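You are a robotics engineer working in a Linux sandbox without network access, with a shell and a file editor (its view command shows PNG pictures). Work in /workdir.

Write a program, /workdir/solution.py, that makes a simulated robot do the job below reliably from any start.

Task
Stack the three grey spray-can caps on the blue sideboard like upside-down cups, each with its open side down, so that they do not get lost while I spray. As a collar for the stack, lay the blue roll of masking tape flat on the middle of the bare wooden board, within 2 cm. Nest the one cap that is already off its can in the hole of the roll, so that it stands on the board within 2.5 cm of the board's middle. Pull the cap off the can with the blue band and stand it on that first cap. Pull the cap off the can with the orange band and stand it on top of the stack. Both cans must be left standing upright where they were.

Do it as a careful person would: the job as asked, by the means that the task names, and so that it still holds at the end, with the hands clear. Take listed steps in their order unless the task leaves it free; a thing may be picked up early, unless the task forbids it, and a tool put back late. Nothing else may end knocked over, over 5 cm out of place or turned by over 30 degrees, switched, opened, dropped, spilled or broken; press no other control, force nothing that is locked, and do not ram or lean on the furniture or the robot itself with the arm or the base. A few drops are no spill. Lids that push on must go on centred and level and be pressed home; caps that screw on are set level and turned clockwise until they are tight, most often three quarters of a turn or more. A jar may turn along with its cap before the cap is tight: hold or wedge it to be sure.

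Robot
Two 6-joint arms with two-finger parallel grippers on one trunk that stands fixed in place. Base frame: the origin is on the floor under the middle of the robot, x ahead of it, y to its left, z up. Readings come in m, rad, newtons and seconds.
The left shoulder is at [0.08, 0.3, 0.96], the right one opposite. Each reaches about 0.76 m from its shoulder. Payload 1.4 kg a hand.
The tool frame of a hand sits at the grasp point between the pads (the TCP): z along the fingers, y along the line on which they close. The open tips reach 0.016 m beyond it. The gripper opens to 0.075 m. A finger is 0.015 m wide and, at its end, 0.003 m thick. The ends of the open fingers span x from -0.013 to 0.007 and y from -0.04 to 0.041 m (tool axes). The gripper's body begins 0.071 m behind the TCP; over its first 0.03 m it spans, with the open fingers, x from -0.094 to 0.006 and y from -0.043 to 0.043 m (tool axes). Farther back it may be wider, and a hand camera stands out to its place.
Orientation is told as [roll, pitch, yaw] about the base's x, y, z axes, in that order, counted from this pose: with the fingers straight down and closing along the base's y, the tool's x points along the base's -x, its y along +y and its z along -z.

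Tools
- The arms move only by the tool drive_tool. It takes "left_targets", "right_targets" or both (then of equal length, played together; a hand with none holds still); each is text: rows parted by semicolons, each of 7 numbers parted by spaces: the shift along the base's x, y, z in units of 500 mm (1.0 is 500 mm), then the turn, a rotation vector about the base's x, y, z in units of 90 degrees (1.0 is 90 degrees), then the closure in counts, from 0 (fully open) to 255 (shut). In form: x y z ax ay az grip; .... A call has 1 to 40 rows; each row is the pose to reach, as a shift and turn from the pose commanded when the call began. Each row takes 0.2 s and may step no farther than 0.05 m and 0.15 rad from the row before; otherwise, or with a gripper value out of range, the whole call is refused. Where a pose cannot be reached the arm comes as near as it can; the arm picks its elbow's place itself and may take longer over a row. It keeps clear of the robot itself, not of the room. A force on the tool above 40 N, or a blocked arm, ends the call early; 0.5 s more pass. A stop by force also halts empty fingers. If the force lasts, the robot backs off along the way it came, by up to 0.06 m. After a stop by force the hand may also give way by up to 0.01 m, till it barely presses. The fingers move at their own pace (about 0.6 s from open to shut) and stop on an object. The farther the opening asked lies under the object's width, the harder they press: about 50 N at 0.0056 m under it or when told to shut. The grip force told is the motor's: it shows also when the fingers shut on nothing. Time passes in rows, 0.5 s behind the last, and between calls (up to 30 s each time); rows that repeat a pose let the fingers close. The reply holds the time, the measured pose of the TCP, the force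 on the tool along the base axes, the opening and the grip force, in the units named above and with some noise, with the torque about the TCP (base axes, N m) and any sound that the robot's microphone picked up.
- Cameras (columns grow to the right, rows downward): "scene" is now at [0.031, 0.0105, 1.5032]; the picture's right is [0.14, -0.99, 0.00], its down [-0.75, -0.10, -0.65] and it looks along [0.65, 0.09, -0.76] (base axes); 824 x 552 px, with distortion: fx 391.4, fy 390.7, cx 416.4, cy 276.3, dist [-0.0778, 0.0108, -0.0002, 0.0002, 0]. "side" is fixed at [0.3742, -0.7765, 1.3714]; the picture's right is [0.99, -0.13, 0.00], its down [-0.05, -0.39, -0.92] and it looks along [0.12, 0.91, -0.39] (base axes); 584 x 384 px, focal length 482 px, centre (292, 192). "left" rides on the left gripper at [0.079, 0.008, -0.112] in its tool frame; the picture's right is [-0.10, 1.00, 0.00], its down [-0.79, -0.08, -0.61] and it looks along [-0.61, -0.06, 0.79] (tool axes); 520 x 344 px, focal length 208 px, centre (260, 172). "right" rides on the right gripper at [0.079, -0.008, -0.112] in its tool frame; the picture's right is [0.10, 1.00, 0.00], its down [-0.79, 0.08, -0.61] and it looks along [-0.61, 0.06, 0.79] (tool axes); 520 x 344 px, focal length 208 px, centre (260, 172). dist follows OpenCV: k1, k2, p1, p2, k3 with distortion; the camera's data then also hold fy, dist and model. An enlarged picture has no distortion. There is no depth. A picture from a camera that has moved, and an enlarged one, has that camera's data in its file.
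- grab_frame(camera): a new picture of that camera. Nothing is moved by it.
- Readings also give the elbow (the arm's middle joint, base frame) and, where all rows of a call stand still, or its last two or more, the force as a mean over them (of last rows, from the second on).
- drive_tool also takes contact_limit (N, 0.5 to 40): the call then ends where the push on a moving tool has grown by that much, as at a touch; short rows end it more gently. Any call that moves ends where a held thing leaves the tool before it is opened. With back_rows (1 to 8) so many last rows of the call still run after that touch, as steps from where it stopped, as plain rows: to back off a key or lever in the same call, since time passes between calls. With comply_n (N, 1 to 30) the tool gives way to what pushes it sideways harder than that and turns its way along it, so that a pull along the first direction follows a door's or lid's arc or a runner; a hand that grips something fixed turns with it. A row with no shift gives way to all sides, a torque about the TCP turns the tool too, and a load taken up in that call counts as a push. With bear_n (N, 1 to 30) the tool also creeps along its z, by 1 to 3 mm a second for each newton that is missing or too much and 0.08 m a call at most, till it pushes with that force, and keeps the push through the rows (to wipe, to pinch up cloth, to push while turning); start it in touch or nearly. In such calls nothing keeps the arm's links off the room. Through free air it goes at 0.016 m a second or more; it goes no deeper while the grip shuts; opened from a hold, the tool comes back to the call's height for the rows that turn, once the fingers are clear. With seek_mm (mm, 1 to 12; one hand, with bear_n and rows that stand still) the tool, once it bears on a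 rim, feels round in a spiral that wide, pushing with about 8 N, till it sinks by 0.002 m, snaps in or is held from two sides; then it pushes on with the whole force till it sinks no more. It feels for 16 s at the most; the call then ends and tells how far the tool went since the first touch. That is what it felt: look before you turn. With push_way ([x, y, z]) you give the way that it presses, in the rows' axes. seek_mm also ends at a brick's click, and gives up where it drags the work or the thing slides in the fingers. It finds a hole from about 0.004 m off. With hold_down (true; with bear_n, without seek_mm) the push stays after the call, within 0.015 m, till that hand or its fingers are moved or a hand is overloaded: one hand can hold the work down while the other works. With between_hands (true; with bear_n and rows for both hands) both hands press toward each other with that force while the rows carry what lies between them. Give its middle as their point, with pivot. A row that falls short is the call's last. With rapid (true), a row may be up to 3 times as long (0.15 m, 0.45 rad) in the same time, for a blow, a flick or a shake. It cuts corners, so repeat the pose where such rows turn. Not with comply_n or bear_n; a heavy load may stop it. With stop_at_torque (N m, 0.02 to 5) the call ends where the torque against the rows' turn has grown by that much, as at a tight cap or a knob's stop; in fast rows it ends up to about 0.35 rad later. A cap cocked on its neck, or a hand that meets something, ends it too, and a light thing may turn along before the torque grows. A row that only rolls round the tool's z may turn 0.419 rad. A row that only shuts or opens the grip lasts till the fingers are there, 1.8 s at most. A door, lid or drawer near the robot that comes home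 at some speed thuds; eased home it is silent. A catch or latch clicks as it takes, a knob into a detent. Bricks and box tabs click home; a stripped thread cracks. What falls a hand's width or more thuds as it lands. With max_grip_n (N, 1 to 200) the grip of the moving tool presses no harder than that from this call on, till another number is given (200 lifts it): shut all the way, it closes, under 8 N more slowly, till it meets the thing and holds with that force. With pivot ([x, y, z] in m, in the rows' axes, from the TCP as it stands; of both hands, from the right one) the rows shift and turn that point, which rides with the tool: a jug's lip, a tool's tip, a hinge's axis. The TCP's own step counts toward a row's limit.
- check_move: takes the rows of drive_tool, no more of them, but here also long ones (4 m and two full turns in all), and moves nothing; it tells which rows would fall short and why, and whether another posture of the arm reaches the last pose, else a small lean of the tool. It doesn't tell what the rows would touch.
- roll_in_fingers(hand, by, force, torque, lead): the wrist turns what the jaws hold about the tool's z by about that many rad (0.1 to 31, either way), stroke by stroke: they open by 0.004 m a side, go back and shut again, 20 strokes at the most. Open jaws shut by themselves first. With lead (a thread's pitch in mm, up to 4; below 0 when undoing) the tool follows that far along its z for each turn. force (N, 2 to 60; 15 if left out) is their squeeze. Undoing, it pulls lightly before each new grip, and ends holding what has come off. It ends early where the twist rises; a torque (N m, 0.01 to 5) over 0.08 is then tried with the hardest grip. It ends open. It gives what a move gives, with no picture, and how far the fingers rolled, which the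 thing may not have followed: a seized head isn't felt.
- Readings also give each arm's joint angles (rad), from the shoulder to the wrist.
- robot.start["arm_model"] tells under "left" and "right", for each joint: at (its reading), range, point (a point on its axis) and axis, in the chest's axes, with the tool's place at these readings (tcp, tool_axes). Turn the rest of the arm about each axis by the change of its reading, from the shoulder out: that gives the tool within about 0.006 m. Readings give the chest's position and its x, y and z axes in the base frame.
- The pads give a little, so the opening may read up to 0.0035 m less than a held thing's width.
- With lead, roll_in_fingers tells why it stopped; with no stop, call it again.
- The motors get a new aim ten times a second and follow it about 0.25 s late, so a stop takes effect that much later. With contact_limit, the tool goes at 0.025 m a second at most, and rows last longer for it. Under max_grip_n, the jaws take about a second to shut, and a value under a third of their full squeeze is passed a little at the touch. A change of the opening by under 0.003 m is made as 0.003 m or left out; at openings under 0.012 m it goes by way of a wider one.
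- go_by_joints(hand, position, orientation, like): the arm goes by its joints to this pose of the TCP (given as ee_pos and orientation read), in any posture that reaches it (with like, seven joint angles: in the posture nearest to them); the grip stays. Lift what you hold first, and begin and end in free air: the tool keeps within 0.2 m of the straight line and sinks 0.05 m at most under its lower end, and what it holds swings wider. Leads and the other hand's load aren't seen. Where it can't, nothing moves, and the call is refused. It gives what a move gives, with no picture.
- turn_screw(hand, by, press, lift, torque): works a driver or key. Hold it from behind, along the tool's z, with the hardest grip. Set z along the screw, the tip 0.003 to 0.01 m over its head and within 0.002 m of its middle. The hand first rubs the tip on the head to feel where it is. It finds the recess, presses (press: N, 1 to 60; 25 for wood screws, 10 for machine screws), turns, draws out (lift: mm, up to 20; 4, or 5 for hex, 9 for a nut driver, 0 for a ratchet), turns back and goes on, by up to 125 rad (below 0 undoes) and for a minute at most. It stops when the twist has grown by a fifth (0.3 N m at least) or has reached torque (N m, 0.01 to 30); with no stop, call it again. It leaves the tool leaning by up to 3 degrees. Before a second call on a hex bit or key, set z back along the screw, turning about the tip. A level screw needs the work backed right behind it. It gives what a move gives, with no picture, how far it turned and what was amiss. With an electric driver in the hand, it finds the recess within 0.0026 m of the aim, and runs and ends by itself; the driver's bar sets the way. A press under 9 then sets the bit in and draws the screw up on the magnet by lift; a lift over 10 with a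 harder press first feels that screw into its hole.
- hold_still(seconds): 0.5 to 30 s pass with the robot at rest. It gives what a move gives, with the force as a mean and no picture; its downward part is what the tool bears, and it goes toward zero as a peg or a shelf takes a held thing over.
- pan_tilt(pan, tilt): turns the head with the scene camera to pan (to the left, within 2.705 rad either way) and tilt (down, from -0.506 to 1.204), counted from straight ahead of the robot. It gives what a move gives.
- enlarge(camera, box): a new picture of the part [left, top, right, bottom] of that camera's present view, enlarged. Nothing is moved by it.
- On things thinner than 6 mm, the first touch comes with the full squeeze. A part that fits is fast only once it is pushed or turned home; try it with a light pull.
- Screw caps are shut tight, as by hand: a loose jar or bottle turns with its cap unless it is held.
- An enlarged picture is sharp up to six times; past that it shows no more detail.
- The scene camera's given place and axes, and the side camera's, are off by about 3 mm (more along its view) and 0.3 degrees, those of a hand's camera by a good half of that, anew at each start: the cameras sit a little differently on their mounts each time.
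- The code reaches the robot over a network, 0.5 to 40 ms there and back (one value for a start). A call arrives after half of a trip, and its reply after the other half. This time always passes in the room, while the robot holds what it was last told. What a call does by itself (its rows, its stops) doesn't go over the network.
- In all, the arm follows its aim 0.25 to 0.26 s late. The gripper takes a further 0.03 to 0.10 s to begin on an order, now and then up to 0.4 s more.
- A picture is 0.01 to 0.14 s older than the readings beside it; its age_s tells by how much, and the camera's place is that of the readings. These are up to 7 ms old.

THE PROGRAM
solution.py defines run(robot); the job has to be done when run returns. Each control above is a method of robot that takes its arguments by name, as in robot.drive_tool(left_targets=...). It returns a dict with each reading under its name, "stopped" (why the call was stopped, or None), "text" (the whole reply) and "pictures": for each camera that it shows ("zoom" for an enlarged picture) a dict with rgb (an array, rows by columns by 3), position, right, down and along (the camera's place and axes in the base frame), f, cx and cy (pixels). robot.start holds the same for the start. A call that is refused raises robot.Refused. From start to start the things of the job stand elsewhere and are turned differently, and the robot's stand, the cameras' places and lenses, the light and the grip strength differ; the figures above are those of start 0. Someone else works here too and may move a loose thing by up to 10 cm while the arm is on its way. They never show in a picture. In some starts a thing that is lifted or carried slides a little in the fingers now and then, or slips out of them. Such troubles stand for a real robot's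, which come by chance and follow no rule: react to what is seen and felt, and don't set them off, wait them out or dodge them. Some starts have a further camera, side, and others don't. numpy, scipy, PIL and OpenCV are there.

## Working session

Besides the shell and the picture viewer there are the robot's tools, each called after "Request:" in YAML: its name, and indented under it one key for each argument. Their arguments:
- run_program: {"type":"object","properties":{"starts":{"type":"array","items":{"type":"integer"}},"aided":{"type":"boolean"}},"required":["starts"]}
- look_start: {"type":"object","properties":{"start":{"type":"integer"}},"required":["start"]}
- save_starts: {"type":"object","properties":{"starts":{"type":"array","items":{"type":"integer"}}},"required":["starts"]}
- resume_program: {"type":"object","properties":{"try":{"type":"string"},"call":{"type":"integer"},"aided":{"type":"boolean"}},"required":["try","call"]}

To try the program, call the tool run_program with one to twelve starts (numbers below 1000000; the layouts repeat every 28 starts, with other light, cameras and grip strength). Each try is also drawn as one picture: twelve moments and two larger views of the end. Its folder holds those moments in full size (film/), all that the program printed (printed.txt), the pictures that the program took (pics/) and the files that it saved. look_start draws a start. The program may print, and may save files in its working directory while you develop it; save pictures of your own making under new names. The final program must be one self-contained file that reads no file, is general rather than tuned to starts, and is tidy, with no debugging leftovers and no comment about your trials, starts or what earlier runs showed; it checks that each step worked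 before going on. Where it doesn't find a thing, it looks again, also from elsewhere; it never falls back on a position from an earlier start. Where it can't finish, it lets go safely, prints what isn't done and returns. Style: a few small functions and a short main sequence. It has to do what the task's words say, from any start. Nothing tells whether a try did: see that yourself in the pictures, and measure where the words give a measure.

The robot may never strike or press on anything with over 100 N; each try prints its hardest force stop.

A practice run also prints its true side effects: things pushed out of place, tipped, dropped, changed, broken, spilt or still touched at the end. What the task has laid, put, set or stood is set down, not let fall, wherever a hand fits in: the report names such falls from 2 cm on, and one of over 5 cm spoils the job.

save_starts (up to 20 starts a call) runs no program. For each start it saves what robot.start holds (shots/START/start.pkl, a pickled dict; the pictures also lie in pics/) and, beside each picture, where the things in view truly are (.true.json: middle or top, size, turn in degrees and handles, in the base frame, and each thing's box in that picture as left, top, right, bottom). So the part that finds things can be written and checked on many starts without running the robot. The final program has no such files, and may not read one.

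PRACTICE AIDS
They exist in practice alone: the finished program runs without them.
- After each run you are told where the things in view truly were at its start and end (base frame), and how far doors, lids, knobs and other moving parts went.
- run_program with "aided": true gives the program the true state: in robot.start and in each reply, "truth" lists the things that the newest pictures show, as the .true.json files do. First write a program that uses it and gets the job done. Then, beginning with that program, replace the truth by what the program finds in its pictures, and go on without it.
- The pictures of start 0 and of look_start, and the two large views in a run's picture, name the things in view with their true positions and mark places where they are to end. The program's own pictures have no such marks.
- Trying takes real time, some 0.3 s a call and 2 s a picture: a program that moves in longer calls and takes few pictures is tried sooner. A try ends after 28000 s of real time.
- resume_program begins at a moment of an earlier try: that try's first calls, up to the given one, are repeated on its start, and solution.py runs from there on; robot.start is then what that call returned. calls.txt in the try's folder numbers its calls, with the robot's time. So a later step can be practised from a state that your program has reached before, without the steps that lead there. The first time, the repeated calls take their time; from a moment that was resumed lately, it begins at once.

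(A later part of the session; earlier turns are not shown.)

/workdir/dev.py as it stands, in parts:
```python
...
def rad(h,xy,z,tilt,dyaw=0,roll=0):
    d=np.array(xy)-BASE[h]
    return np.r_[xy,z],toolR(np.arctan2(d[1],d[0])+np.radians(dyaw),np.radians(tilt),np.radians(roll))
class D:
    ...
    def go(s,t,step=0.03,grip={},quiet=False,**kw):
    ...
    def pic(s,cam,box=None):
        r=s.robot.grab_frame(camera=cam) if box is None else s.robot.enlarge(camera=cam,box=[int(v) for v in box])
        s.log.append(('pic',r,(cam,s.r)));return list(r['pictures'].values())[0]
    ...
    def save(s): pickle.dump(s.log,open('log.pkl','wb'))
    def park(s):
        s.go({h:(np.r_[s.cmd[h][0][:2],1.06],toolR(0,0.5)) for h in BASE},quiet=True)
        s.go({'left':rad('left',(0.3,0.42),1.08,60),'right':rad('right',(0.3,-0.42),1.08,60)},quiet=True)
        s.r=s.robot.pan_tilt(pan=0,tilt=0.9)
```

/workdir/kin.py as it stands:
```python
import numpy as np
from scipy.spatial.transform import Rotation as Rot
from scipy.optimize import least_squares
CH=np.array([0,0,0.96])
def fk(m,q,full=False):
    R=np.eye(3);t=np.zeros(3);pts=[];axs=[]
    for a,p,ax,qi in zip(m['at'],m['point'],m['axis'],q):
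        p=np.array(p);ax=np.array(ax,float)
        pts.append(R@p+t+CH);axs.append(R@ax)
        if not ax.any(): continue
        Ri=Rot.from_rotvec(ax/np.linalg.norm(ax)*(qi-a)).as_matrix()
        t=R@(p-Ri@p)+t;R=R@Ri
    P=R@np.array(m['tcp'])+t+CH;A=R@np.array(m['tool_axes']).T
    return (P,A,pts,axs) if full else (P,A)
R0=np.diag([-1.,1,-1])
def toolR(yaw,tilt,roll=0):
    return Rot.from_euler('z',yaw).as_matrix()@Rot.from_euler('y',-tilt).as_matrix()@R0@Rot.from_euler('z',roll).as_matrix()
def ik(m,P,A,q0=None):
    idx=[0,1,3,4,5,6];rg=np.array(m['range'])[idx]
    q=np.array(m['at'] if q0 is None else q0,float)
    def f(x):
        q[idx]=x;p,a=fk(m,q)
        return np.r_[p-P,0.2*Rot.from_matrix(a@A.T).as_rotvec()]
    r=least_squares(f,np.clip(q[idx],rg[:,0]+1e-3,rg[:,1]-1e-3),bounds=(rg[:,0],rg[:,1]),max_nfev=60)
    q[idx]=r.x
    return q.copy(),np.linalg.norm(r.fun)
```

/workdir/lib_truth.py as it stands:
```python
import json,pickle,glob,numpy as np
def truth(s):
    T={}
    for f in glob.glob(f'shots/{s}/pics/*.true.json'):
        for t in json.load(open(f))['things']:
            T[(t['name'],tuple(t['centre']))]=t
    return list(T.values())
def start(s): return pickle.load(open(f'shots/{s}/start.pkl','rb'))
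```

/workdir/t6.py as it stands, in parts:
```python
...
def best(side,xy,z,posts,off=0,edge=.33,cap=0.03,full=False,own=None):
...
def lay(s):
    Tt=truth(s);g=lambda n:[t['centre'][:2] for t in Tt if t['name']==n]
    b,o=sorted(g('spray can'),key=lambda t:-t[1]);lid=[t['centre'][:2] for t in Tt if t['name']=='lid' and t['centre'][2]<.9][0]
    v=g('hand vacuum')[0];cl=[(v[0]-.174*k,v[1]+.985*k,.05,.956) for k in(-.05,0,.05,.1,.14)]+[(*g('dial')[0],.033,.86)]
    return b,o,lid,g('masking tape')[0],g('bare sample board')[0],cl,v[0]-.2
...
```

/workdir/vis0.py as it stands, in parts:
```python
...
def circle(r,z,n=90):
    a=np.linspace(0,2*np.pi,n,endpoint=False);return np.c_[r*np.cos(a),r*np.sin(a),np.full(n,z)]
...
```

```bash
mkdir -p /workdir/parts; cd /workdir; cat > parts/a_geo.py <<'E'
import cv2
import numpy as np
from scipy.spatial.transform import Rotation

UP = np.array([0.0, 0.0, 1.0])
TABLE = 0.80
CAP_R, CAP_H = 0.033, 0.0512
CAN_RIM, CAN_H = 0.1474, 0.179
TAPE_R, HOLE_R, TAPE_H = 0.056, 0.038, 0.025
BOARD_HALF, BOARD_H = np.array([0.095, 0.065]), 0.018
OPEN = 0.075


class Trouble(Exception):
    """A step did not go as planned."""


# ---------------------------------------------------------------- geometry

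def norm(v):
    return np.linalg.norm(v, axis=-1)


def unit(v):
    return v / np.maximum(norm(v), 1e-9)[..., None]


def dot(a, b):
    return (a * b).sum(-1, keepdims=True)


def flat(v):
    return v * np.array([1.0, 1.0, 0.0])


def turn(rotvec):
    return Rotation.from_rotvec(rotvec).as_matrix()


def rotvec(matrix):
    return Rotation.from_matrix(matrix).as_rotvec()


def swing(a, b):
    """The least turn that takes the direction a to b."""
    axis = np.cross(a, b)
    return turn(unit(axis) * np.arctan2(norm(axis), a @ b))


def tool_axes(yaw, tilt):
    """Tool axes (columns): fingers close level, point along yaw, raised from straight down by tilt."""
    yaw, tilt = np.broadcast_arrays(yaw, tilt)
    c, s, ct, st = np.cos(yaw), np.sin(yaw), np.cos(tilt), np.sin(tilt)
    return np.stack([np.stack([-c * ct, -s * ct, -st], -1), np.stack([-s, c, 0 * c], -1),
                     np.stack([c * st, s * st, -ct], -1)], -1)


class Pose:
    """A place and three axes; the arrays may hold many poses."""

    def __init__(self, p, R=np.eye(3)):
        self.p, self.R = np.asarray(p, float), R

    def __mul__(self, other):
        return Pose(self.p + (self.R @ other.p[..., None])[..., 0], self.R @ other.R)

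    def __add__(self, shift):
        return Pose(self.p + shift, self.R)

    def __getitem__(self, i):
        return Pose(self.p[i], self.R[i])

    def inverse(self):
        return Pose(-self.R.T @ self.p, self.R.T)

    def apply(self, points):
        return self.p[..., None, :] + points @ np.swapaxes(self.R, -1, -2)

    def toward(self, other, shares):
        shares = np.asarray(shares)[:, None]
        return Pose(self.p + shares * (other.p - self.p), turn(shares * rotvec(other.R @ self.R.T)) @ self.R)


def ring(radius, height, n=72):
    a = np.arange(n) * 2 * np.pi / n
    return np.c_[radius * np.cos(a), radius * np.sin(a), np.full(n, height)]


def lathe(profile):
    return np.vstack([ring(radius, height) for radius, height in profile])

E
cat > parts/b_vision.py <<'E'

# ---------------------------------------------------------------- seeing

class Shape:
    """A convex body over its foot, with sharp circles round its side (belts) and on its top (crowns)."""

    def __init__(self, hull, belts=(), crowns=()):
        self.hull, self.belts, self.crowns = hull, belts, crowns
        self.middle = np.array([0, 0, hull[:, 2].max() / 2])


CAP_PROFILE = [(0.0327, 0)] + [(0.0276 + 0.0046 * np.cos(a), CAP_H - 0.0046 * (1 - np.sin(a)))
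                               for a in np.radians([0, 30, 60, 90])]
CAP = Shape(lathe(CAP_PROFILE))
CAN = Shape(lathe([(0.0325, 0)] + [(r, z + CAN_RIM) for r, z in CAP_PROFILE]), belts=[(0.0327, CAN_RIM)])
BARE_CAN = Shape(lathe([(0.0325, 0), (0.0325, CAN_RIM - 0.002)]))
TAPE = Shape(lathe([(TAPE_R, 0), (TAPE_R, TAPE_H)]), crowns=[(0.041, TAPE_H)])
BOARD = Shape(np.array([[*(BOARD_HALF * (x, y)), z] for x in (-1, 1) for y in (-1, 1) for z in (0, BOARD_H)]))


class View:
    """A picture with its camera; moved is a known correction of the camera's place."""

    def __init__(self, reply, moved=Pose([0, 0, 0])):
        picture, = reply["pictures"].values()
        axes = np.array([picture["right"], picture["down"], picture["along"]], float).T
        self.camera = moved * Pose(picture["position"], axes)
        self.f = np.array([picture["f"], picture.get("fy", picture["f"])])
        self.centre = np.array([picture["cx"], picture["cy"]])
        self.dist = picture.get("dist", np.zeros(5))
        self.rgb = np.asarray(picture["rgb"])
        self.size = np.array(self.rgb.shape[1::-1])
        lab = cv2.cvtColor(self.rgb.astype(np.float32) / 255, cv2.COLOR_RGB2Lab)
        self.lab = cv2.GaussianBlur(lab * np.float32([1, 2, 2]), (0, 0), 1.0)
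        self.screens = []

    def project(self, points):
        d = (points - self.camera.p) @ self.camera.R
        q = np.clip(d[..., :2] / np.maximum(d[..., 2:], 0.01), -4, 4)
        r2 = np.minimum(dot(q, q), 2.5)
        return q * (1 + self.dist[0] * r2 + self.dist[1] * r2 ** 2) * self.f + self.centre

    def read(self, image, pixels):
        """Values of an image of this view's size at any array of pixels."""
        at = (pixels - 0.5).astype(np.float32).reshape(-1, pixels.shape[-2], 2)
        values = np.concatenate([cv2.remap(image, at[i:i + 30000], None, cv2.INTER_LINEAR,
                                           borderMode=cv2.BORDER_REPLICATE) for i in range(0, len(at), 30000)])
        return values.reshape(pixels.shape[:-1] + image.shape[2:])

    def silhouette(self, points, grow=2):
        mask = np.zeros(self.rgb.shape[:2], np.uint8)
        cv2.fillConvexPoly(mask, cv2.convexHull(self.project(points).astype(np.int32)), 1)
        return cv2.dilate(mask, np.ones((2 * grow + 1,) * 2, np.uint8))

    def screen(self, points, covers=lambda behind: True):
        """Notes a convex body that hides what lies behind it."""
        self.screens.append((self.silhouette(points), covers))

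    def shows(self, points):
        pixels = self.project(points)
        seen = ((pixels > 4) & (pixels < self.size - 4)).all(-1)
        for mask, covers in self.screens:
            seen &= ~((self.read(mask, pixels) > 0) & covers(points))
        return seen

    def grain(self):
        """The direction of edges as cosine and sine of twice the angle; short where there is no edge."""
        gx, gy = (cv2.Sobel(self.lab, -1, *order) / 8 for order in ((1, 0), (0, 1)))
        xx, yy, xy = (cv2.GaussianBlur((a * b).sum(2), (0, 0), 0.8) for a, b in ((gx, gx), (gy, gy), (gx, gy)))
        return np.dstack([xx - yy, 2 * xy]) / (xx + yy + 1.0)[..., None]


def resample(view, pose, loop, step):
    """Evenly spaced points on a closed line of a body, with the line's normals in the picture."""
    loop = np.vstack([loop, loop[:1]])
    pixels = view.project(pose.apply(loop))
    length = np.r_[0, np.cumsum(norm(np.diff(pixels, axis=0)) + 1e-9)]
    at = np.arange(step / 2, length[-1], step)
    i = np.searchsorted(length, at) - 1
    depth = np.maximum((pose.apply(loop) - view.camera.p) @ view.camera.R[:, 2], 0.01)
    a, b = (length[i + 1] - at) / depth[i], (at - length[i]) / depth[i + 1]
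    points = (a[:, None] * loop[i] + b[:, None] * loop[i + 1]) / (a + b)[:, None]
    return points, unit(pixels[i + 1] - pixels[i])[:, ::-1] * [1, -1]


def outline(view, shape, pose, step=3):
    """The points of a body at which the view should show an edge, and the edge's normals."""
    eye = pose.inverse().apply(view.camera.p[None])[0]
    order = cv2.convexHull(view.project(pose.apply(shape.hull)).astype(np.float32), returnPoints=False)[:, 0]
    parts = [resample(view, pose, shape.hull[order], step)]
    parts += [resample(view, pose, ring(r, z), step) for r, z in shape.crowns if eye[2] > z + 0.01]
    for r, z in shape.belts:
        points, normals = resample(view, pose, ring(r, z), step)
        near = points[:, :2] @ eye[:2] > 1.5 * r * r
        parts.append((points[near], normals[near]))
    points, normals = (np.vstack(part) for part in zip(*parts))
    seen = view.shows(pose.apply(points))
    return points[seen], normals[seen]


def doubled(normals):
    return np.c_[normals[:, 0] ** 2 - normals[:, 1] ** 2, 2 * normals[:, 0] * normals[:, 1]]


def find_edges(view, pixels, normals, reach):
    """How far along each normal the best edge lies, and how strong it is."""
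    s = np.arange(-reach - 1, reach + 1.01, 0.5)
    colours = view.read(view.lab, pixels[:, None] + s[:, None] * normals[:, None])
    slope, s = norm(colours[:, 4:] - colours[:, :-4]), s[2:-2]
    peak = np.zeros_like(slope)
    peak[:, 1:-1] = (slope[:, 1:-1] >= slope[:, :-2]) & (slope[:, 1:-1] >= slope[:, 2:])
    worth = peak * slope / (slope + 4) * np.exp(-(s / reach) ** 2)
    k, i = np.clip(worth.argmax(1), 1, len(s) - 2), np.arange(len(pixels))
    a, b, c = slope[i, k - 1], slope[i, k], slope[i, k + 1]
    return s[k] + 0.25 * np.clip((a - c) / np.minimum(a - 2 * b + c, -1e-6), -2, 2), b * peak[i, k]


def nudge(shape, pose, change):
    """The pose after a shift and a turn about the body's middle."""
    R = turn(change[3:]) @ pose.R
    return Pose(pose.p + change[:3] + (pose.R - R) @ shape.middle, R)


def refine(view, shape, guess, doubt):
    """Draws the outline onto the nearest edges; doubt is how unsure each of the six freedoms is."""
    change = np.zeros(6)
    for reach in (6, 5, 4, 3, 3, 2, 2):
        points, normals = outline(view, shape, nudge(shape, guess, change * doubt))
        if len(points) < 20:
            break

        def along_normals(x):
            return dot(view.project(nudge(shape, guess, x * doubt).apply(points)), normals)[:, 0]

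        pixels = view.project(nudge(shape, guess, change * doubt).apply(points))
        gaps, strength = find_edges(view, pixels, normals, reach)
        J = np.array([(along_normals(change + 0.01 * e) - along_normals(change)) / 0.01 for e in np.eye(6)]).T
        step = np.zeros(6)
        for _ in range(4):
            weight = strength ** 2 / (strength ** 2 + 6) / (1 + ((gaps - J @ step) / (reach / 4)) ** 2)
            step = np.linalg.solve(J.T @ (J * weight[:, None]) + np.eye(6), J.T @ (weight * gaps) - change)
        change += step
    return nudge(shape, guess, change * doubt)


def agreement(view, shape, pose, grain):
    """The share of the outline that lies on edges of the right direction."""
    points, normals = outline(view, shape, pose)
    if len(points) < 30:
        return 0.0
    pixels = view.project(pose.apply(points))
    gaps, strength = find_edges(view, pixels, normals, 3)
    parallel = dot(view.read(grain, pixels), doubled(normals))[:, 0]
    return np.mean((abs(gaps) < 1.2) & (strength > 1.5) & (parallel > 0.25))


def fit(view, shape, guess, doubt, shifts=np.zeros((1, 3))):
    """The pose of a body near a guess and how well it agrees with the picture; shifts are tried first."""
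    grain = view.grain()
    points, normals = outline(view, shape, guess, step=6)
    if len(points) < 15:
        return guess, 0.0
    points = guess.apply(points).astype(np.float32)
    score = np.concatenate([(view.read(grain, view.project(points + some[:, None])) * doubled(normals)).sum((1, 2))
                            for some in np.array_split(shifts, len(shifts) // 3000 + 1)])
    found = []
    for _ in range(4):
        shift = shifts[score.argmax()]
        score[norm(shifts - shift) < 0.006] = -np.inf
        pose = refine(view, shape, guess + shift, np.array(doubt))
        found.append((pose, agreement(view, shape, pose, grain)))
        if found[-1][1] > 0.85 or np.isinf(score).all():
            break
    return max(found, key=lambda result: result[1])


def lattice(axes, spans, steps):
    """Shifts within a span each way along the given axes."""
    grid = np.meshgrid(*[np.arange(-round(span / step), round(span / step) + 1) * step
                         for span, step in zip(spans, steps)])
    return np.stack(grid, -1).reshape(-1, len(spans)) @ np.array(axes, float)

E
cat > dev2.py <<'E'
import pickle,sys,time
import numpy as np
np.set_printoptions(precision=4,suppress=True,linewidth=200)
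def load(*names):
    g={}
    for n in names: exec(compile(open(f'/workdir/parts/{n}.py').read(),n,'exec'),g)
    return g
def overlay(g,view,items,sc=1.5):
    import cv2
    im=cv2.resize(view.rgb[:,:,::-1].copy(),None,fx=sc,fy=sc,interpolation=cv2.INTER_CUBIC)
    for shape,pose,col in items:
        pts,n=g['outline'](view,shape,pose,5)
        if not len(pts): continue
        for u in view.project(pose.apply(pts)): cv2.circle(im,(int((u[0]*sc-.5)*16),int((u[1]*sc-.5)*16)),14,col,-1,cv2.LINE_AA,4)
    return im
E
cat > solution.py <<'E'
import sys; sys.path.insert(0,'/workdir')
from dev import *
def run(robot):
    d=D(robot);d.park();h='right'
    d.go({h:rad(h,(0.3,-0.12),1.0,55)},quiet=True)
    p,R=rad(h,(0.44,-0.03),0.89,55);f=R[:,2]*[1,1,0];f/=np.linalg.norm(f);l=R[:,1];u=np.array([0,0,1.])
    d.go({h:(p-0.07*f,R)},quiet=True);d.pic(h)
    for ax in(l,u,f):
        for s in [1]*4+[-1]*8+[1]*4:
            d.shift(h,ax*s*0.004,quiet=True);d.pic(h)
    d.save()
E
```

```text
(no output)
```

Request:
run_program:
  starts: [28]
  aided: true

```text
start 28: the program ran to its end; ended at 48 s after 102 calls; force stops 0; side effects: none; picture: runs/007_start28/film.png
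truly, at the start (base frame, m): masking tape middle [0.41, 0.242, 0.812], turned -73.0 degrees; bare sample board middle [0.649, -0.065, 0.809], turned -98.0 degrees; lid middle [0.44, -0.03, 0.826], turned 90.0 degrees; spray can middle [0.568, 0.252, 0.889], turned -36.0 degrees; lid middle [0.568, 0.252, 0.973], turned -36.0 degrees; spray can middle [0.551, -0.222, 0.889], turned 77.0 degrees; lid middle [0.551, -0.222, 0.973], turned 77.0 degrees; dial middle [0.45, 0.45, 0.848], turned to 0.0 degrees (shut 0.0, open 355.0); kitchen timer middle [0.45, 0.45, 0.817], turned 90.0 degrees; kitchen scale middle [0.64, 0.4, 0.809], turned 90.0 degrees; hand vacuum middle [0.52, -0.521, 0.876], turned 100.0 degrees; top sideboard drawer middle [0.474, -0.15, 0.63], slid to 0.0 (shut 0.0, open 0.308)
truly, at the end (base frame, m): masking tape middle [0.41, 0.242, 0.812], turned -73.0 degrees; bare sample board middle [0.649, -0.065, 0.809], turned -98.0 degrees; lid middle [0.44, -0.03, 0.826], turned 90.0 degrees; spray can middle [0.568, 0.252, 0.889], turned -36.0 degrees; lid middle [0.568, 0.252, 0.973], turned -36.0 degrees; spray can middle [0.551, -0.222, 0.889], turned 77.0 degrees; lid middle [0.551, -0.222, 0.973], turned 77.0 degrees; top sideboard drawer middle [0.474, -0.15, 0.63], slid to 0.0 (shut 0.0, open 0.308); dial middle [0.45, 0.45, 0.848], turned to 0.0 degrees (shut 0.0, open 355.0); kitchen timer middle [0.45, 0.45, 0.817], turned 90.0 degrees; hand vacuum power button middle [0.506, -0.442, 0.952], slid to -0.0 (shut 0.0, open 0.002); hand vacuum middle [0.52, -0.521, 0.876], turned 100.0 degrees
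truly, parts that move: dial turns from 0 (shut) to 355 (open) degrees: 0 at the start, 0 to 0 on the way, 0 at the end; top sideboard drawer slides from 0 (shut) to 308 (open) mm: 0 at the start, 0 to 0 on the way, 0 at the end; hand vacuum power button slides from 0 (shut) to 2 (open) mm: -0 at the start, -0 to -0 on the way, -0 at the end
```

```bash
cd /workdir; cat > t8.py <<'E'
from dev2 import *
g=load('a_geo','b_vision');globals().update(g)
from dev import pose,rad
from kin import ik
log=pickle.load(open('runs/007_start28/log.pkl','rb'));m=log[0][1]['arm_model']['right']
p0,R=rad('right',(0.44,-0.03),0.89,55);f=unit(flat(R[:,2]));A=np.array([R[:,1],UP,f])
first=None
for i,(tag,r,e) in enumerate(log):
    if tag!='pic':continue
    rr=e[1];cmd=log[i-1][2]['right'];v=View(r);t=time.time()
    cap,q=fit(v,CAP,Pose([.44,-.03,.8]),[.02]*3+[.05,.05,1e-6],lattice(A,[.025,.025,.02],[.0015,.0015,.005]))
    p,Rr=pose(rr,'right');S=swing(cap.R[:,2],UP);true=S@(p-cap.p)+[.44,-.03,.8]
    qc,_=ik(m,*cmd,q0=rr['right_joint angles'])
    if first is None:first=(cmd[0],p,true)
    if i%4==0 or 1: print((A@(cmd[0]-first[0])*1e3).round(0),'read',(A@(p-first[0])*1e3).round(1),'true',(A@(true-first[2]+first[1]-first[0])*1e3).round(1),'tilt',np.degrees(A[[0,2]]@rotvec(S)).round(1),'q%.2f'%q,((qc-rr['right_joint angles'])*1e3).round(0)[[0,1,3,4,5,6]])
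print(time.time()-t)
E
python3 t8.py
```

```text
[0. 0. 0.] read [-0.3 -1.  -4.5] true [-0.3 -1.  -4.5] tilt [-0.1 -0.5] q0.98 [  2.  13. -15.  -4.   2.   0.]
[4. 0. 0.] read [ 1.2 -1.2 -4.6] true [-1.2 -1.7 -4.4] tilt [-0.1 -0.4] q0.98 [  9.  13. -16.  -4.   8.   3.]
[8. 0. 0.] read [ 6.4 -2.1 -4.7] true [ 4.1 -2.5 -4.5] tilt [-0.1 -0.3] q0.96 [  7.  11. -16.  -2.   9.   4.]
[12.  0.  0.] read [10.  -1.4 -4.2] true [ 7.5 -2.2 -3.7] tilt [-0.3 -0.2] q0.96 [  9.  11. -15.  -2.  10.   5.]
[16.  0.  0.] read [14.2 -1.  -4.1] true [12.1 -1.5 -3.3] tilt [-0.  -0.3] q0.99 [  7.  12. -13.  -1.  10.   2.]
[12.  0.  0.] read [12.7 -1.8 -3.6] true [12.6 -2.5 -3. ] tilt [-0.2 -0.3] q0.99 [ -1.   7. -11.  -2.  -1.  -4.]
[8. 0. 0.] read [ 9.2 -1.6 -3.3] true [ 8.8 -2.2 -2.9] tilt [-0.1 -0.1] q0.98 [ -3.   7. -10.  -2.  -5.  -8.]
[4. 0. 0.] read [ 5.2 -1.8 -3.2] true [ 4.8 -1.9 -3. ] tilt [-0.1 -0.2] q0.96 [ -3.   5. -10.  -2.  -6.  -9.]
[0. 0. 0.] read [ 1.2 -2.  -2.9] true [ 0.6 -2.1 -2.9] tilt [-0.1 -0.3] q0.98 [-3.  5. -9. -2. -5. -9.]
[-4.  0. -0.] read [-3.5 -1.7 -2.8] true [-4.2 -1.5 -2.8] tilt [-0.1 -0.4] q0.98 [-2.  5. -9. -2. -3. -5.]
[-8.  0. -0.] read [-7.4 -1.7 -3. ] true [-7.7 -1.6 -3.1] tilt [-0.1 -0.5] q0.98 [-2.  6. -9. -2. -0. -2.]
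[-12.   0.  -0.] read [-12.   -1.3  -2.5] true [-12.7  -1.2  -2.8] tilt [-0.1 -0.5] q0.98 [-0.  4. -8. -2. -2. -1.]
[-16.   0.  -0.] read [-16.   -1.1  -2.3] true [-16.7  -0.7  -2.9] tilt [-0.1 -0.6] q0.98 [-0.  5. -8. -1. -0. -2.]
[-12.   0.  -0.] read [-13.5  -0.8  -2. ] true [-16.3  -0.4  -2.9] tilt [-0.1 -0.7] q0.98 [ 7.  4. -6. -2.  7.  6.]
[-8.  0. -0.] read [-9.1 -0.5 -1.7] true [-11.9  -0.1  -2.2] tilt [-0.1 -0.5] q0.98 [ 7.  4. -5. -2. 10.  8.]
[-4.  0. -0.] read [-4.7 -0.7 -1.8] true [-7.3 -0.5 -2.5] tilt [-0.2 -0.5] q0.98 [ 5.  5. -5. -2.  9.  9.]
[0. 0. 0.] read [-1.1 -0.8 -1.8] true [-3.4 -1.  -1.8] tilt [-0.1 -0.5] q0.98 [ 5.  5. -6. -2. 11.  9.]
[0. 4. 0.] read [-1.2 -1.1 -2.4] true [-3.3 -1.6 -2.7] tilt [-0.2 -0.5] q0.96 [  7.  -7. -10.   9.  11.   9.]
[0. 8. 0.] read [-0.9  1.9 -2.6] true [-3.   1.4 -2.4] tilt [-0.1 -0.5] q0.98 [  7. -10. -14.  11.  11.   9.]
[ 0. 12.  0.] read [-1.5  6.4 -2. ] true [-3.3  6.6 -1.4] tilt [ 0.2 -0.6] q0.98 [  7.  -8. -12.  12.  11.   9.]
[ 0. 16.  0.] read [-0.9  9.5 -2.3] true [-3.1  9.7 -1.8] tilt [ 0.1 -0.5] q0.96 [  5.  -9. -14.  13.  11.   7.]
[ 0. 12.  0.] read [-0.7  9.6 -2.2] true [-2.7  9.9 -1.3] tilt [ 0.2 -0.6] q0.96 [ 5. -0. -5. -4.  9.  7.]
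[0. 8. 0.] read [-0.7 12.2  0.4] true [-3.1 12.8  1.1] tilt [ 0.2 -0.5] q0.98 [ 5. 11.  3. -8.  9.  7.]
[0. 4. 0.] read [-0.9  8.2  1.3] true [-3.3  8.2  1.9] tilt [-0.  -0.6] q0.98 [  5.   8.   7. -10.   9.   7.]
[0. 0. 0.] read [-0.7  3.9  0.7] true [-2.9  4.1  0.8] tilt [-0.  -0.6] q0.98 [  5.  10.   5. -11.   9.   7.]
[ 0. -4.  0.] read [-1.2  0.   0.8] true [-3.2  0.5  0.7] tilt [ 0.  -0.5] q0.98 [  5.  11.   6. -10.   9.   7.]
[ 0. -8.  0.] read [-0.6 -3.9  1. ] true [-2.9 -3.9  0.9] tilt [-0.2 -0.7] q0.98 [  4.  10.   6. -10.   9.   7.]
[  0. -12.   0.] read [-0.3 -7.4  1. ] true [-3.  -7.7  0.6] tilt [-0.3 -0.5] q0.96 [  4.  13.   6. -14.   7.   5.]
[  0. -16.   0.] read [ -0.7 -12.7  -0.2] true [ -3.2 -12.7  -0.8] tilt [-0.2 -0.5] q0.96 [  4.  12.   2. -11.   9.   7.]
[  0. -12.   0.] read [ -1.3 -13.4  -1. ] true [ -3.8 -13.6  -1.7] tilt [-0.3 -0.4] q0.95 [ 5. -1. -5.  3.  9.  7.]
[ 0. -8.  0.] read [ -0.4 -13.4  -3.3] true [ -2.9 -14.   -4.1] tilt [-0.3 -0.5] q0.97 [  4.  -7. -10.   5.   9.   7.]
[ 0. -4.  0.] read [-0.5 -9.2 -2.9] true [-2.9 -9.5 -3.3] tilt [-0.2 -0.4] q0.95 [  4.  -7. -11.   8.   9.   7.]
[0. 0. 0.] read [-0.7 -5.2 -2.1] true [-3.6 -5.7 -2.3] tilt [-0.1 -0.5] q0.98 [ 4. -9. -9. 10.  9.  7.]
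[-0.  0.  4.] read [-0.5 -0.6  1.7] true [-3.4 -0.7  1.6] tilt [-0.1 -0.4] q0.96 [  4.   6. -10.   4.   7.   5.]
[-0.  0.  8.] read [-0.2  1.2  6.3] true [-2.9  1.2  6.4] tilt [-0.1 -0.5] q0.97 [  4.   9. -10.   5.   7.   5.]
[-0.  0. 12.] read [-0.3 -0.3  9.6] true [-3.8 -0.4  9.5] tilt [-0.  -0.3] q0.98 [  4.   8. -11.   6.   7.   5.]
[-0.  0. 16.] read [-0.7  1.2 14.3] true [-3.1  1.2 14.8] tilt [ 0.2 -0.6] q0.98 [  4.  10. -10.   5.   7.   5.]
[-0.  0. 12.] read [-0.8  1.4 14.2] true [-3.4  1.2 14.7] tilt [ 0.2 -0.5] q0.98 [ 4. -4.  6.  3.  7.  5.]
[-0.  0.  8.] read [-0.6 -1.7  9.1] true [-2.9 -1.8  9.1] tilt [ 0.2 -0.6] q0.98 [  4. -10.   4.   4.   7.   5.]
[-0.  0.  4.] read [-0.6 -1.8  5.2] true [-3.1 -2.   5.1] tilt [-0.  -0.5] q0.97 [  4. -10.   4.   3.   7.   5.]
[0. 0. 0.] read [-0.7  0.2  1.9] true [-3.   0.1  1.9] tilt [-0.2 -0.5] q0.96 [ 5. -8.  6.  2.  9.  7.]
[ 0.  0. -4.] read [-0.6  0.5 -1.7] true [-2.7  0.4 -1.6] tilt [-0.2 -0.6] q0.98 [ 4. -7.  7.  1.  9.  7.]
[ 0.  0. -8.] read [-0.5 -1.2 -6.4] true [-2.6 -1.2 -6.5] tilt [-0.1 -0.4] q0.98 [  4. -10.   5.   1.   9.   7.]
[  0.   0. -12.] read [ -0.4   0.1 -10. ] true [-2.2  0.5 -9.9] tilt [-0.1 -0.4] q0.97 [ 4. -7.  6.  1.  7.  7.]
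[  0.   0. -16.] read [ -0.5  -0.8 -14.8] true [ -2.3  -0.7 -15.1] tilt [-0.2 -0.5] q0.97 [ 4. -7.  3.  2.  9.  7.]
[  0.   0. -12.] read [ -0.9  -1.2 -14.7] true [ -2.6  -0.9 -14.9] tilt [-0.2 -0.3] q0.97 [  5.   7. -12.   1.   9.   7.]
[ 0.  0. -8.] read [ -1.1  -1.2 -11.8] true [ -2.4  -0.8 -11.9] tilt [-0.1 -0.5] q0.97 [  5.   9. -14.   1.   9.   7.]
[ 0.  0. -4.] read [-0.3 -1.6 -6.8] true [-2.5 -1.4 -6.9] tilt [-0.1 -0.3] q0.96 [  4.   5. -10.  -1.   7.   5.]
[0. 0. 0.] read [-0.4  0.2 -2.7] true [-2.6  0.1 -2.9] tilt [-0.1 -0.5] q0.98 [ 4. 10. -9. -0.  7.  5.]
0.16298151016235352
```

```bash
cd /workdir; cat > t9.py <<'E'
from dev2 import *
globals().update(load('a_geo','b_vision'))
from lib_truth import *
from t6 import lay
S={}
for s in range(40):
    d=start(s);v=View({'pictures':{'a':d['pictures']['scene']}})
    lg=np.log(cv2.GaussianBlur(v.rgb.astype(np.float32),(0,0),1)+4);ch=np.dstack([lg[...,0]-lg[...,1],lg[...,2]-lg[...,1],lg[...,1]])
    G=lattice([[1,0,0],[0,1,0]],[.12,.25],[.01,.01])+[.55,0,.8];tb=v.read(ch,v.project(G));ref=np.median(tb,0)
    b,o,lid,tape,bd,cl,edge=lay(s)
    def add(n,pts): S.setdefault(n,[]).append(np.median(v.read(ch,v.project(np.array(pts))),0)-ref)
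    S.setdefault('ref',[]).append(ref)
    add('lid',ring(.015,.851)+[*lid,0]);add('lidside',ring(.033,.825)[30:42]+[*lid,0]);add('tape',ring(.049,.825)+[*tape,0]);add('board',ring(.04,.818)+[*bd,0])
    add('wall',[[edge+.48,y,.95] for y in(-.1,0,.1)]);add('front',[[edge,y,.75] for y in(-.1,0,.1)])
    add('shadow',ring(.07,.8)+[*tape,0])
    if s%28 not in(1,12,14):
      for n,c in(('blue',b),('orange',o)):
        add(n+'cap',ring(.015,.999)+[*c,0]);add(n+'capside',ring(.033,.97)[30:42]+[*c,0]);add(n+'band',ring(.033,.941)[30:42]+[*c,0])
for n,a in S.items():
    a=np.array(a);print('%14s'%n,'med',np.median(a,0).round(2),'min',a.min(0).round(2),'max',a.max(0).round(2))
E
python3 t9.py
```

```text
           ref med [-0.18  0.04  4.76] min [-0.24 -0.06  4.55] max [-0.1   0.11  5.04]
           lid med [ 0.18 -0.04  0.33] min [ 0.14 -0.06  0.24] max [ 0.19 -0.02  0.42]
       lidside med [ 0.15 -0.04 -0.12] min [ 0.12 -0.11 -0.29] max [ 0.23 -0.02  0.02]
          tape med [-0.16  0.44 -0.46] min [-0.2   0.21 -0.55] max [-0.03  0.48 -0.24]
         board med [ 0.34 -0.36  0.24] min [ 0.32 -0.39  0.1 ] max [ 0.37 -0.31  0.33]
          wall med [ 0.22 -0.13  0.33] min [ 0.18 -0.15  0.2 ] max [ 0.23 -0.11  0.48]
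         front med [ 0.06 -0.07 -0.34] min [ 0.   -0.1  -0.52] max [ 0.09 -0.03 -0.2 ]
        shadow med [-0.02  0.02 -0.1 ] min [-0.05  0.01 -0.18] max [-0.01  0.04 -0.02]
       bluecap med [ 0.18 -0.05  0.29] min [ 0.14 -0.08 -0.83] max [ 0.2  -0.03  0.44]
   bluecapside med [ 0.2  -0.07 -0.02] min [ 0.16 -0.11 -0.22] max [ 0.23 -0.03  0.24]
      blueband med [-0.04  0.31 -0.64] min [-0.38  0.   -0.88] max [ 0.18  0.5  -0.12]
     orangecap med [ 0.17 -0.06  0.14] min [ 0.14 -0.07  0.1 ] max [ 0.2  -0.05  0.47]
 orangecapside med [ 0.19 -0.08 -0.17] min [ 0.15 -0.12 -0.29] max [ 0.23 -0.06  0.38]
    orangeband med [ 0.73 -0.82 -0.42] min [ 0.22 -1.28 -1.41] max [ 0.85 -0.09 -0.25]
```

```bash
cd /workdir; cat > parts/c_survey.py <<'E'

# ---------------------------------------------------------------- finding the things

# Colours as log(red / green) and log(blue / green) beyond those of the sideboard's top, and their spread.
COLOURS = {"top": (0, 0, 0.07), "grey": (0.18, -0.05, 0.06), "wood": (0.34, -0.36, 0.1),
           "blue": (-0.17, 0.45, 0.2), "orange": (0.75, -0.9, 0.3)}
ALONG_TOP = [[1, 0, 0], [0, 1, 0]]
SLIDING = [0.01, 0.01, 0.001, 1e-6, 1e-6, 1e-6]
FREE = [0.02, 0.02, 0.02, 0.06, 0.06, 1e-6]


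def colour_maps(view):
    log = np.log(cv2.GaussianBlur(view.rgb.astype(np.float32), (0, 0), 0.7) + 4)
    tone = np.dstack([log[..., 0] - log[..., 1], log[..., 2] - log[..., 1], log[..., 1]])
    middle = lattice(ALONG_TOP, [0.12, 0.3], [0.01, 0.01]) + [0.55, 0, TABLE]
    tone -= np.median(view.read(tone, view.project(middle)), 0)
    maps = {name: np.exp(-0.5 * (norm(tone[..., :2] - np.float32([a, b])) / spread) ** 2)
            for name, (a, b, spread) in COLOURS.items()}
    maps["grey"] *= tone[..., 2] > -0.55
    return maps


def front(radius, heights):
    """Points on the side of a round thing that faces the robot."""
    return np.vstack([ring(radius, z, 12)[4:9] for z in heights])


def rectangle(half, height):
    share = np.linspace(-1, 1, 5)
    return np.array([[*(half * corner), height] for s in share for corner in ((s, 1), (s, -1), (1, s), (-1, s))])


def probes_for(name):
    """Where a thing shows which colour: (points, colour, weight)."""
    if name == "board":
        return [(rectangle(BOARD_HALF - 0.008, BOARD_H), "wood", 1), (rectangle(BOARD_HALF + 0.025, BOARD_H), "wood", -1)]
    if name == "tape":
        return [(ring(0.049, TAPE_H, 16), "blue", 1), (ring(0.025, TAPE_H, 8), "blue", -1),
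                (ring(0.08, TAPE_H, 12), "blue", -1)]
    if name == "cap":
        return [(np.vstack([ring(0.024, CAP_H, 8), front(CAP_R, [0.012, 0.03])]), "grey", 1),
                (ring(0.065, CAP_H / 2, 12), "grey", -1)]
    return [(front(CAP_R, [CAN_RIM - 0.006]), name, 1), (front(CAP_R, [CAN_RIM + 0.015]), name, -0.5),
            (front(0.028, [0.01, 0.05, 0.09]), "top", -1), (front(0.05, [0]), "top", 0.3)]


class World:
    """What the head camera has shown of the things on the sideboard."""

    def __init__(self, robot):
        self.robot = robot
        self.board = self.tape = None
        self.cans, self.capped, self.stack, self.clutter = {}, {}, [], []
        self.gaze = 0

    def glance(self):
        """A new picture of the whole top."""
        pan, tilt = [(0, 0.9), (0.25, 0.8), (-0.25, 1.0)][self.gaze % 3]
        self.robot.pan_tilt(pan=pan, tilt=tilt)
        self.view = View(self.robot.grab_frame(camera="scene"))
        self.maps = colour_maps(self.view)

    def close_up(self, shape, pose):
        pixels = self.view.project(pose.apply(shape.hull))
        width = min(max(1.5 * np.ptp(pixels[:, 0]), 2.2 * np.ptp(pixels[:, 1]), 190), self.view.size[0])
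        half = np.array([width / 2, width / 3])
        middle = np.clip((pixels.min(0) + pixels.max(0)) / 2, half, self.view.size - half)
        return View(self.robot.enlarge(camera="scene", box=[int(v) for v in np.r_[middle - half, middle + half]]))

    def ground(self, places):
        """The given places, set on the sideboard or on the board."""
        places = flat(places) + TABLE * UP
        if self.board is not None:
            on_board = (abs((places - self.board.p) @ self.board.R)[..., :2] < BOARD_HALF).all(-1)
            places = places + on_board[..., None] * BOARD_H * UP
        return places

    def candidates(self, name, count=4):
        """The poses at which the picture's colours suit a thing best."""
        step, yaws = (0.01, np.arange(0, np.pi, 0.13)) if name == "board" else (0.005, [0])
        places = lattice(ALONG_TOP, [0.26, 0.55], [step, step]) + [0.55, 0, TABLE]
        places = places if name == "board" else self.ground(places)
        score = np.zeros((len(places), len(yaws)))
        for i, yaw in enumerate(yaws):
            for points, colour, weight in probes_for(name):
                pixels = self.view.project(places[:, None] + points @ turn(yaw * UP).T)
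                score[:, i] += weight * self.view.read(self.maps[colour], pixels).mean(1)
        for _ in range(count):
            i, j = np.unravel_index(score.argmax(), score.shape)
            if score[i, j] < 0.25:
                return
            score[norm(places - places[i]) < 0.04] = 0
            yield Pose(places[i], turn(yaws[j] * UP))

    def bodies(self):
        known = [(TAPE, self.tape)] if self.tape else []
        known += [(CAN if self.capped[name] else BARE_CAN, can) for name, can in self.cans.items()]
        return known + [(CAP, cap) for cap in self.stack]

    def measure(self, shape, guess, doubt=SLIDING, view=None):
        """Fits a thing in an enlarged picture, leaving out what nearer things hide."""
        view = view or self.close_up(shape, guess)
        view.screens = []
        for other, pose in self.bodies():
            nearer = norm(pose.p + other.middle - view.camera.p) < norm(guess.p + shape.middle - view.camera.p)
            if nearer and not (other is shape and norm(pose.p - guess.p) < 0.02):
                view.screen(pose.apply(other.hull))
        return fit(view, shape, guess, doubt, lattice(ALONG_TOP, [0.015, 0.015], [0.001, 0.001]))

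    def find(self, name, shape, doubt=SLIDING):
        for guess in self.candidates(name):
            pose, match = self.measure(shape, guess, doubt)
            if match > 0.55:
                return pose
        raise Trouble(f"the {name} {'can ' * (name in ('blue', 'orange'))}was not found")

    def find_can(self, name):
        self.cans.pop(name, None)
        for guess in self.candidates(name):
            view = self.close_up(CAN, guess)
            can, match = self.measure(CAN_BODY, guess, view=view)
            if match > 0.5:
                self.capped[name] = agreement(view, CAP, can + CAN_RIM * UP, view.grain()) > 0.62
                self.cans[name] = can
                return
        raise Trouble(f"the can with the {name} band was not found")

E
cat >> parts/b_vision.py <<'E'
E
python3 - <<'E'
s=open('/workdir/parts/b_vision.py').read()
s=s.replace('''BARE_CAN = Shape(lathe([(0.0325, 0), (0.0325, CAN_RIM - 0.002)]))
''','''BARE_CAN = Shape(lathe([(0.0325, 0), (0.0325, CAN_RIM), (0.008, CAN_H)]))
CAN_BODY = Shape(CAN.hull, below=CAN_RIM - 0.004)
''')
s=s.replace('''    def __init__(self, hull, belts=(), crowns=()):
        self.hull, self.belts, self.crowns = hull, belts, crowns
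''','''    def __init__(self, hull, belts=(), crowns=(), below=np.inf):
        self.hull, self.belts, self.crowns, self.below = hull, belts, crowns, below
''')
s=s.replace("    seen = view.shows(pose.apply(points))\n","    seen = view.shows(pose.apply(points)) & (points[:, 2] < shape.below)\n")
open('/workdir/parts/b_vision.py','w').write(s)
E
cat > t10.py <<'E'
from dev2 import *
globals().update(load('a_geo','b_vision','c_survey'))
from lib_truth import *
from t6 import lay
class Fake:
    def __init__(s,d): s.d=d
    def pan_tilt(s,**k): pass
    def grab_frame(s,camera): return {'pictures':{'a':s.d['pictures']['scene']}}
for s in range(40):
    w=World(Fake(start(s)));w.glance();b,o,lid,tape,bd,cl,edge=lay(s);out='%2d'%s;t=time.time()
    for n,c in(('board',bd),('tape',tape),('cap',lid),('blue',b),('orange',o)):
        C=list(w.candidates(n));e=[int(norm(p.p[:2]-c)*1e3) for p in C];out+=' %s %-16s'%(n,e)
        if n=='board':w.board=C[0]
    print(out,'%.1f'%(time.time()-t))
E
python3 t10.py
```

```text
 0 board [10, 36, 45, 34] tape [2]              cap [5, 439, 231, 357] blue [2, 239, 367, 485] orange [4, 121, 192, 221] 1.6
 1 board [9, 38, 47, 33]  tape [3]              cap [6, 382, 175, 740] blue [6, 220, 251, 169] orange [4, 162, 522, 234] 1.6
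 2 board [5, 45, 38, 40]  tape [2]              cap [205, 4, 386, 414] blue [245, 3, 260, 243] orange [4, 458, 483, 369] 1.6
 3 board [15, 44, 45, 65] tape [6]              cap [429, 304, 211, 488] blue [161, 7, 138, 173] orange [12]             1.4
 4 board [5, 55, 46, 40]  tape [2]              cap [359, 5, 284, 324] blue [4, 185, 153, 161] orange [3, 221]         1.4
 5 board [3, 41, 44, 43]  tape [3]              cap [400, 2, 256, 430] blue [5, 203, 136, 373] orange [2, 195, 172, 160] 1.4
 6 board [0, 51, 45, 44]  tape [2]              cap [338, 243, 5, 203] blue [1, 189, 216]    orange [2, 236, 274, 373] 1.4
 7 board [12, 48, 33, 44] tape [5]              cap [476, 255, 5, 438] blue [276, 3, 311, 710] orange [3, 161, 217, 304] 1.3
 8 board [4, 45, 38, 43]  tape [1]              cap [372, 260, 5, 138] blue [160, 0, 244, 446] orange [7, 314, 628]    1.4
 9 board [3, 50, 43, 48]  tape [4]              cap [241, 435, 5, 409] blue [232, 2, 155, 450] orange [1, 229]         1.4
10 board [5, 45, 40, 39]  tape [6]              cap [335, 174, 10, 616] blue [3, 174, 347, 174] orange [9, 239, 305]    1.7
11 board [8, 56, 37, 40]  tape [2]              cap [438, 2, 175, 305] blue [5, 261, 362, 377] orange [4, 244, 417, 379] 1.4
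12 board [10, 41, 58, 45] tape [4]              cap [7, 316, 414, 790] blue [8, 274, 212, 142] orange [2, 160, 208, 503] 1.3
13 board [10, 36, 48, 40] tape [8]              cap [469, 5, 269, 440] blue [10, 263, 297, 387] orange [6, 221, 191, 750] 1.6
14 board [6, 38, 53, 40]  tape [4]              cap [5, 239, 589, 202] blue [224, 6, 150, 220] orange [2, 137, 187, 616] 1.6
15 board [7, 38, 48, 39]  tape [2]              cap [335, 0, 175, 305] blue [2, 202, 165, 164] orange [3, 157, 202, 252] 1.5
16 board [19, 60, 47, 31] tape [7]              cap [229, 431, 11, 258] blue [226, 9, 313, 661] orange [12, 276, 231, 377] 1.5
17 board [13, 93, 37, 37] tape [4]              cap [369, 294, 4, 251] blue [198, 5, 215, 592] orange [7, 265, 292, 337] 1.7
18 board [15, 69, 26, 44] tape [10]             cap [223, 327, 6, 236] blue [7, 165, 108, 701] orange [5, 453, 480, 503] 1.5
19 board [7, 35, 45, 51]  tape [2]              cap [208, 5, 293, 421] blue [5, 279, 201, 192] orange [5, 261, 296]    1.5
20 board [9, 47, 48, 46]  tape [4]              cap [443, 7, 278, 652] blue [235, 8, 319, 572] orange [4, 189, 318, 240] 1.4
21 board [8, 37, 51, 32]  tape [4]              cap [183, 0, 392, 276] blue [3, 227, 223, 559] orange [4, 168, 380, 438] 1.5
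22 board [7, 49, 38, 46]  tape [1]              cap [297, 206, 670, 733] blue [142, 1, 149, 119] orange [2, 216, 196, 534] 1.6
23 board [13, 54, 27, 48] tape [5]              cap [423, 358, 213, 0] blue [239, 4, 203]    orange [4, 214, 254]    1.4
24 board [7, 33, 50, 43]  tape [4]              cap [432, 5, 229, 465] blue [6, 421, 131, 171] orange [8, 184, 241]    1.5
25 board [5, 44, 38, 38]  tape [4]              cap [391, 305, 2, 354] blue [2, 217, 139, 162] orange [1, 246, 198, 319] 1.5
26 board [5, 55, 45, 37]  tape [7]              cap [368, 1, 350, 763] blue [4, 162, 288, 417] orange [245, 454, 375, 478] 1.5
27 board [8, 61, 41, 50]  tape [2]              cap [5, 344, 293, 331] blue [11, 207, 152, 134] orange [3, 322]         1.5
28 board [10, 45, 39, 32] tape [5]              cap [4, 336, 433, 226] blue [8, 238, 357, 192] orange [9, 120, 502, 165] 1.5
29 board [14, 38, 54, 44] tape [9]              cap [7, 382, 423, 282] blue [11, 261, 224, 154] orange [10, 165, 234, 508] 1.6
30 board [9, 45, 45, 51]  tape [3]              cap [194, 6, 378, 415] blue [245, 2, 223, 466] orange [3, 531, 363, 460] 1.8
31 board [8, 49, 33, 48]  tape [1]              cap [318, 231, 384, 688] blue [151, 4, 130]    orange [5, 295, 259]    1.5
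32 board [15, 68, 26, 33] tape [7]              cap [3, 361, 273, 313] blue [188, 6, 147, 609] orange [9, 226, 287, 260] 1.6
33 board [3, 41, 38, 43]  tape [2]              cap [400, 2, 252, 425] blue [205, 3, 369, 131] orange [2, 195, 167]    1.6
34 board [10, 51, 29, 41] tape [7]              cap [324, 8, 228, 355] blue [188, 6, 209, 641] orange [8, 238, 350, 314] 1.5
35 board [12, 37, 48, 35] tape [4]              cap [457, 7, 252, 299] blue [271, 2, 738, 544] orange [8, 176, 232, 322] 1.5
36 board [4, 45, 49, 37]  tape [4]              cap [376, 271, 10, 651] blue [4, 161, 244, 127] orange [7, 314, 628]    2.0
37 board [8, 34, 50, 95]  tape [4]              cap [237, 414, 5, 393] blue [2, 229, 155, 725] orange [1, 483, 431, 401] 1.6
38 board [10, 35, 48, 31] tape [4]              cap [336, 162, 5, 352] blue [7, 174, 345, 222] orange [3, 239, 580, 301] 1.8
39 board [8, 37, 51, 43]  tape [3]              cap [436, 5, 177, 318] blue [222, 1, 268, 371] orange [6, 240, 407, 370] 1.7
```

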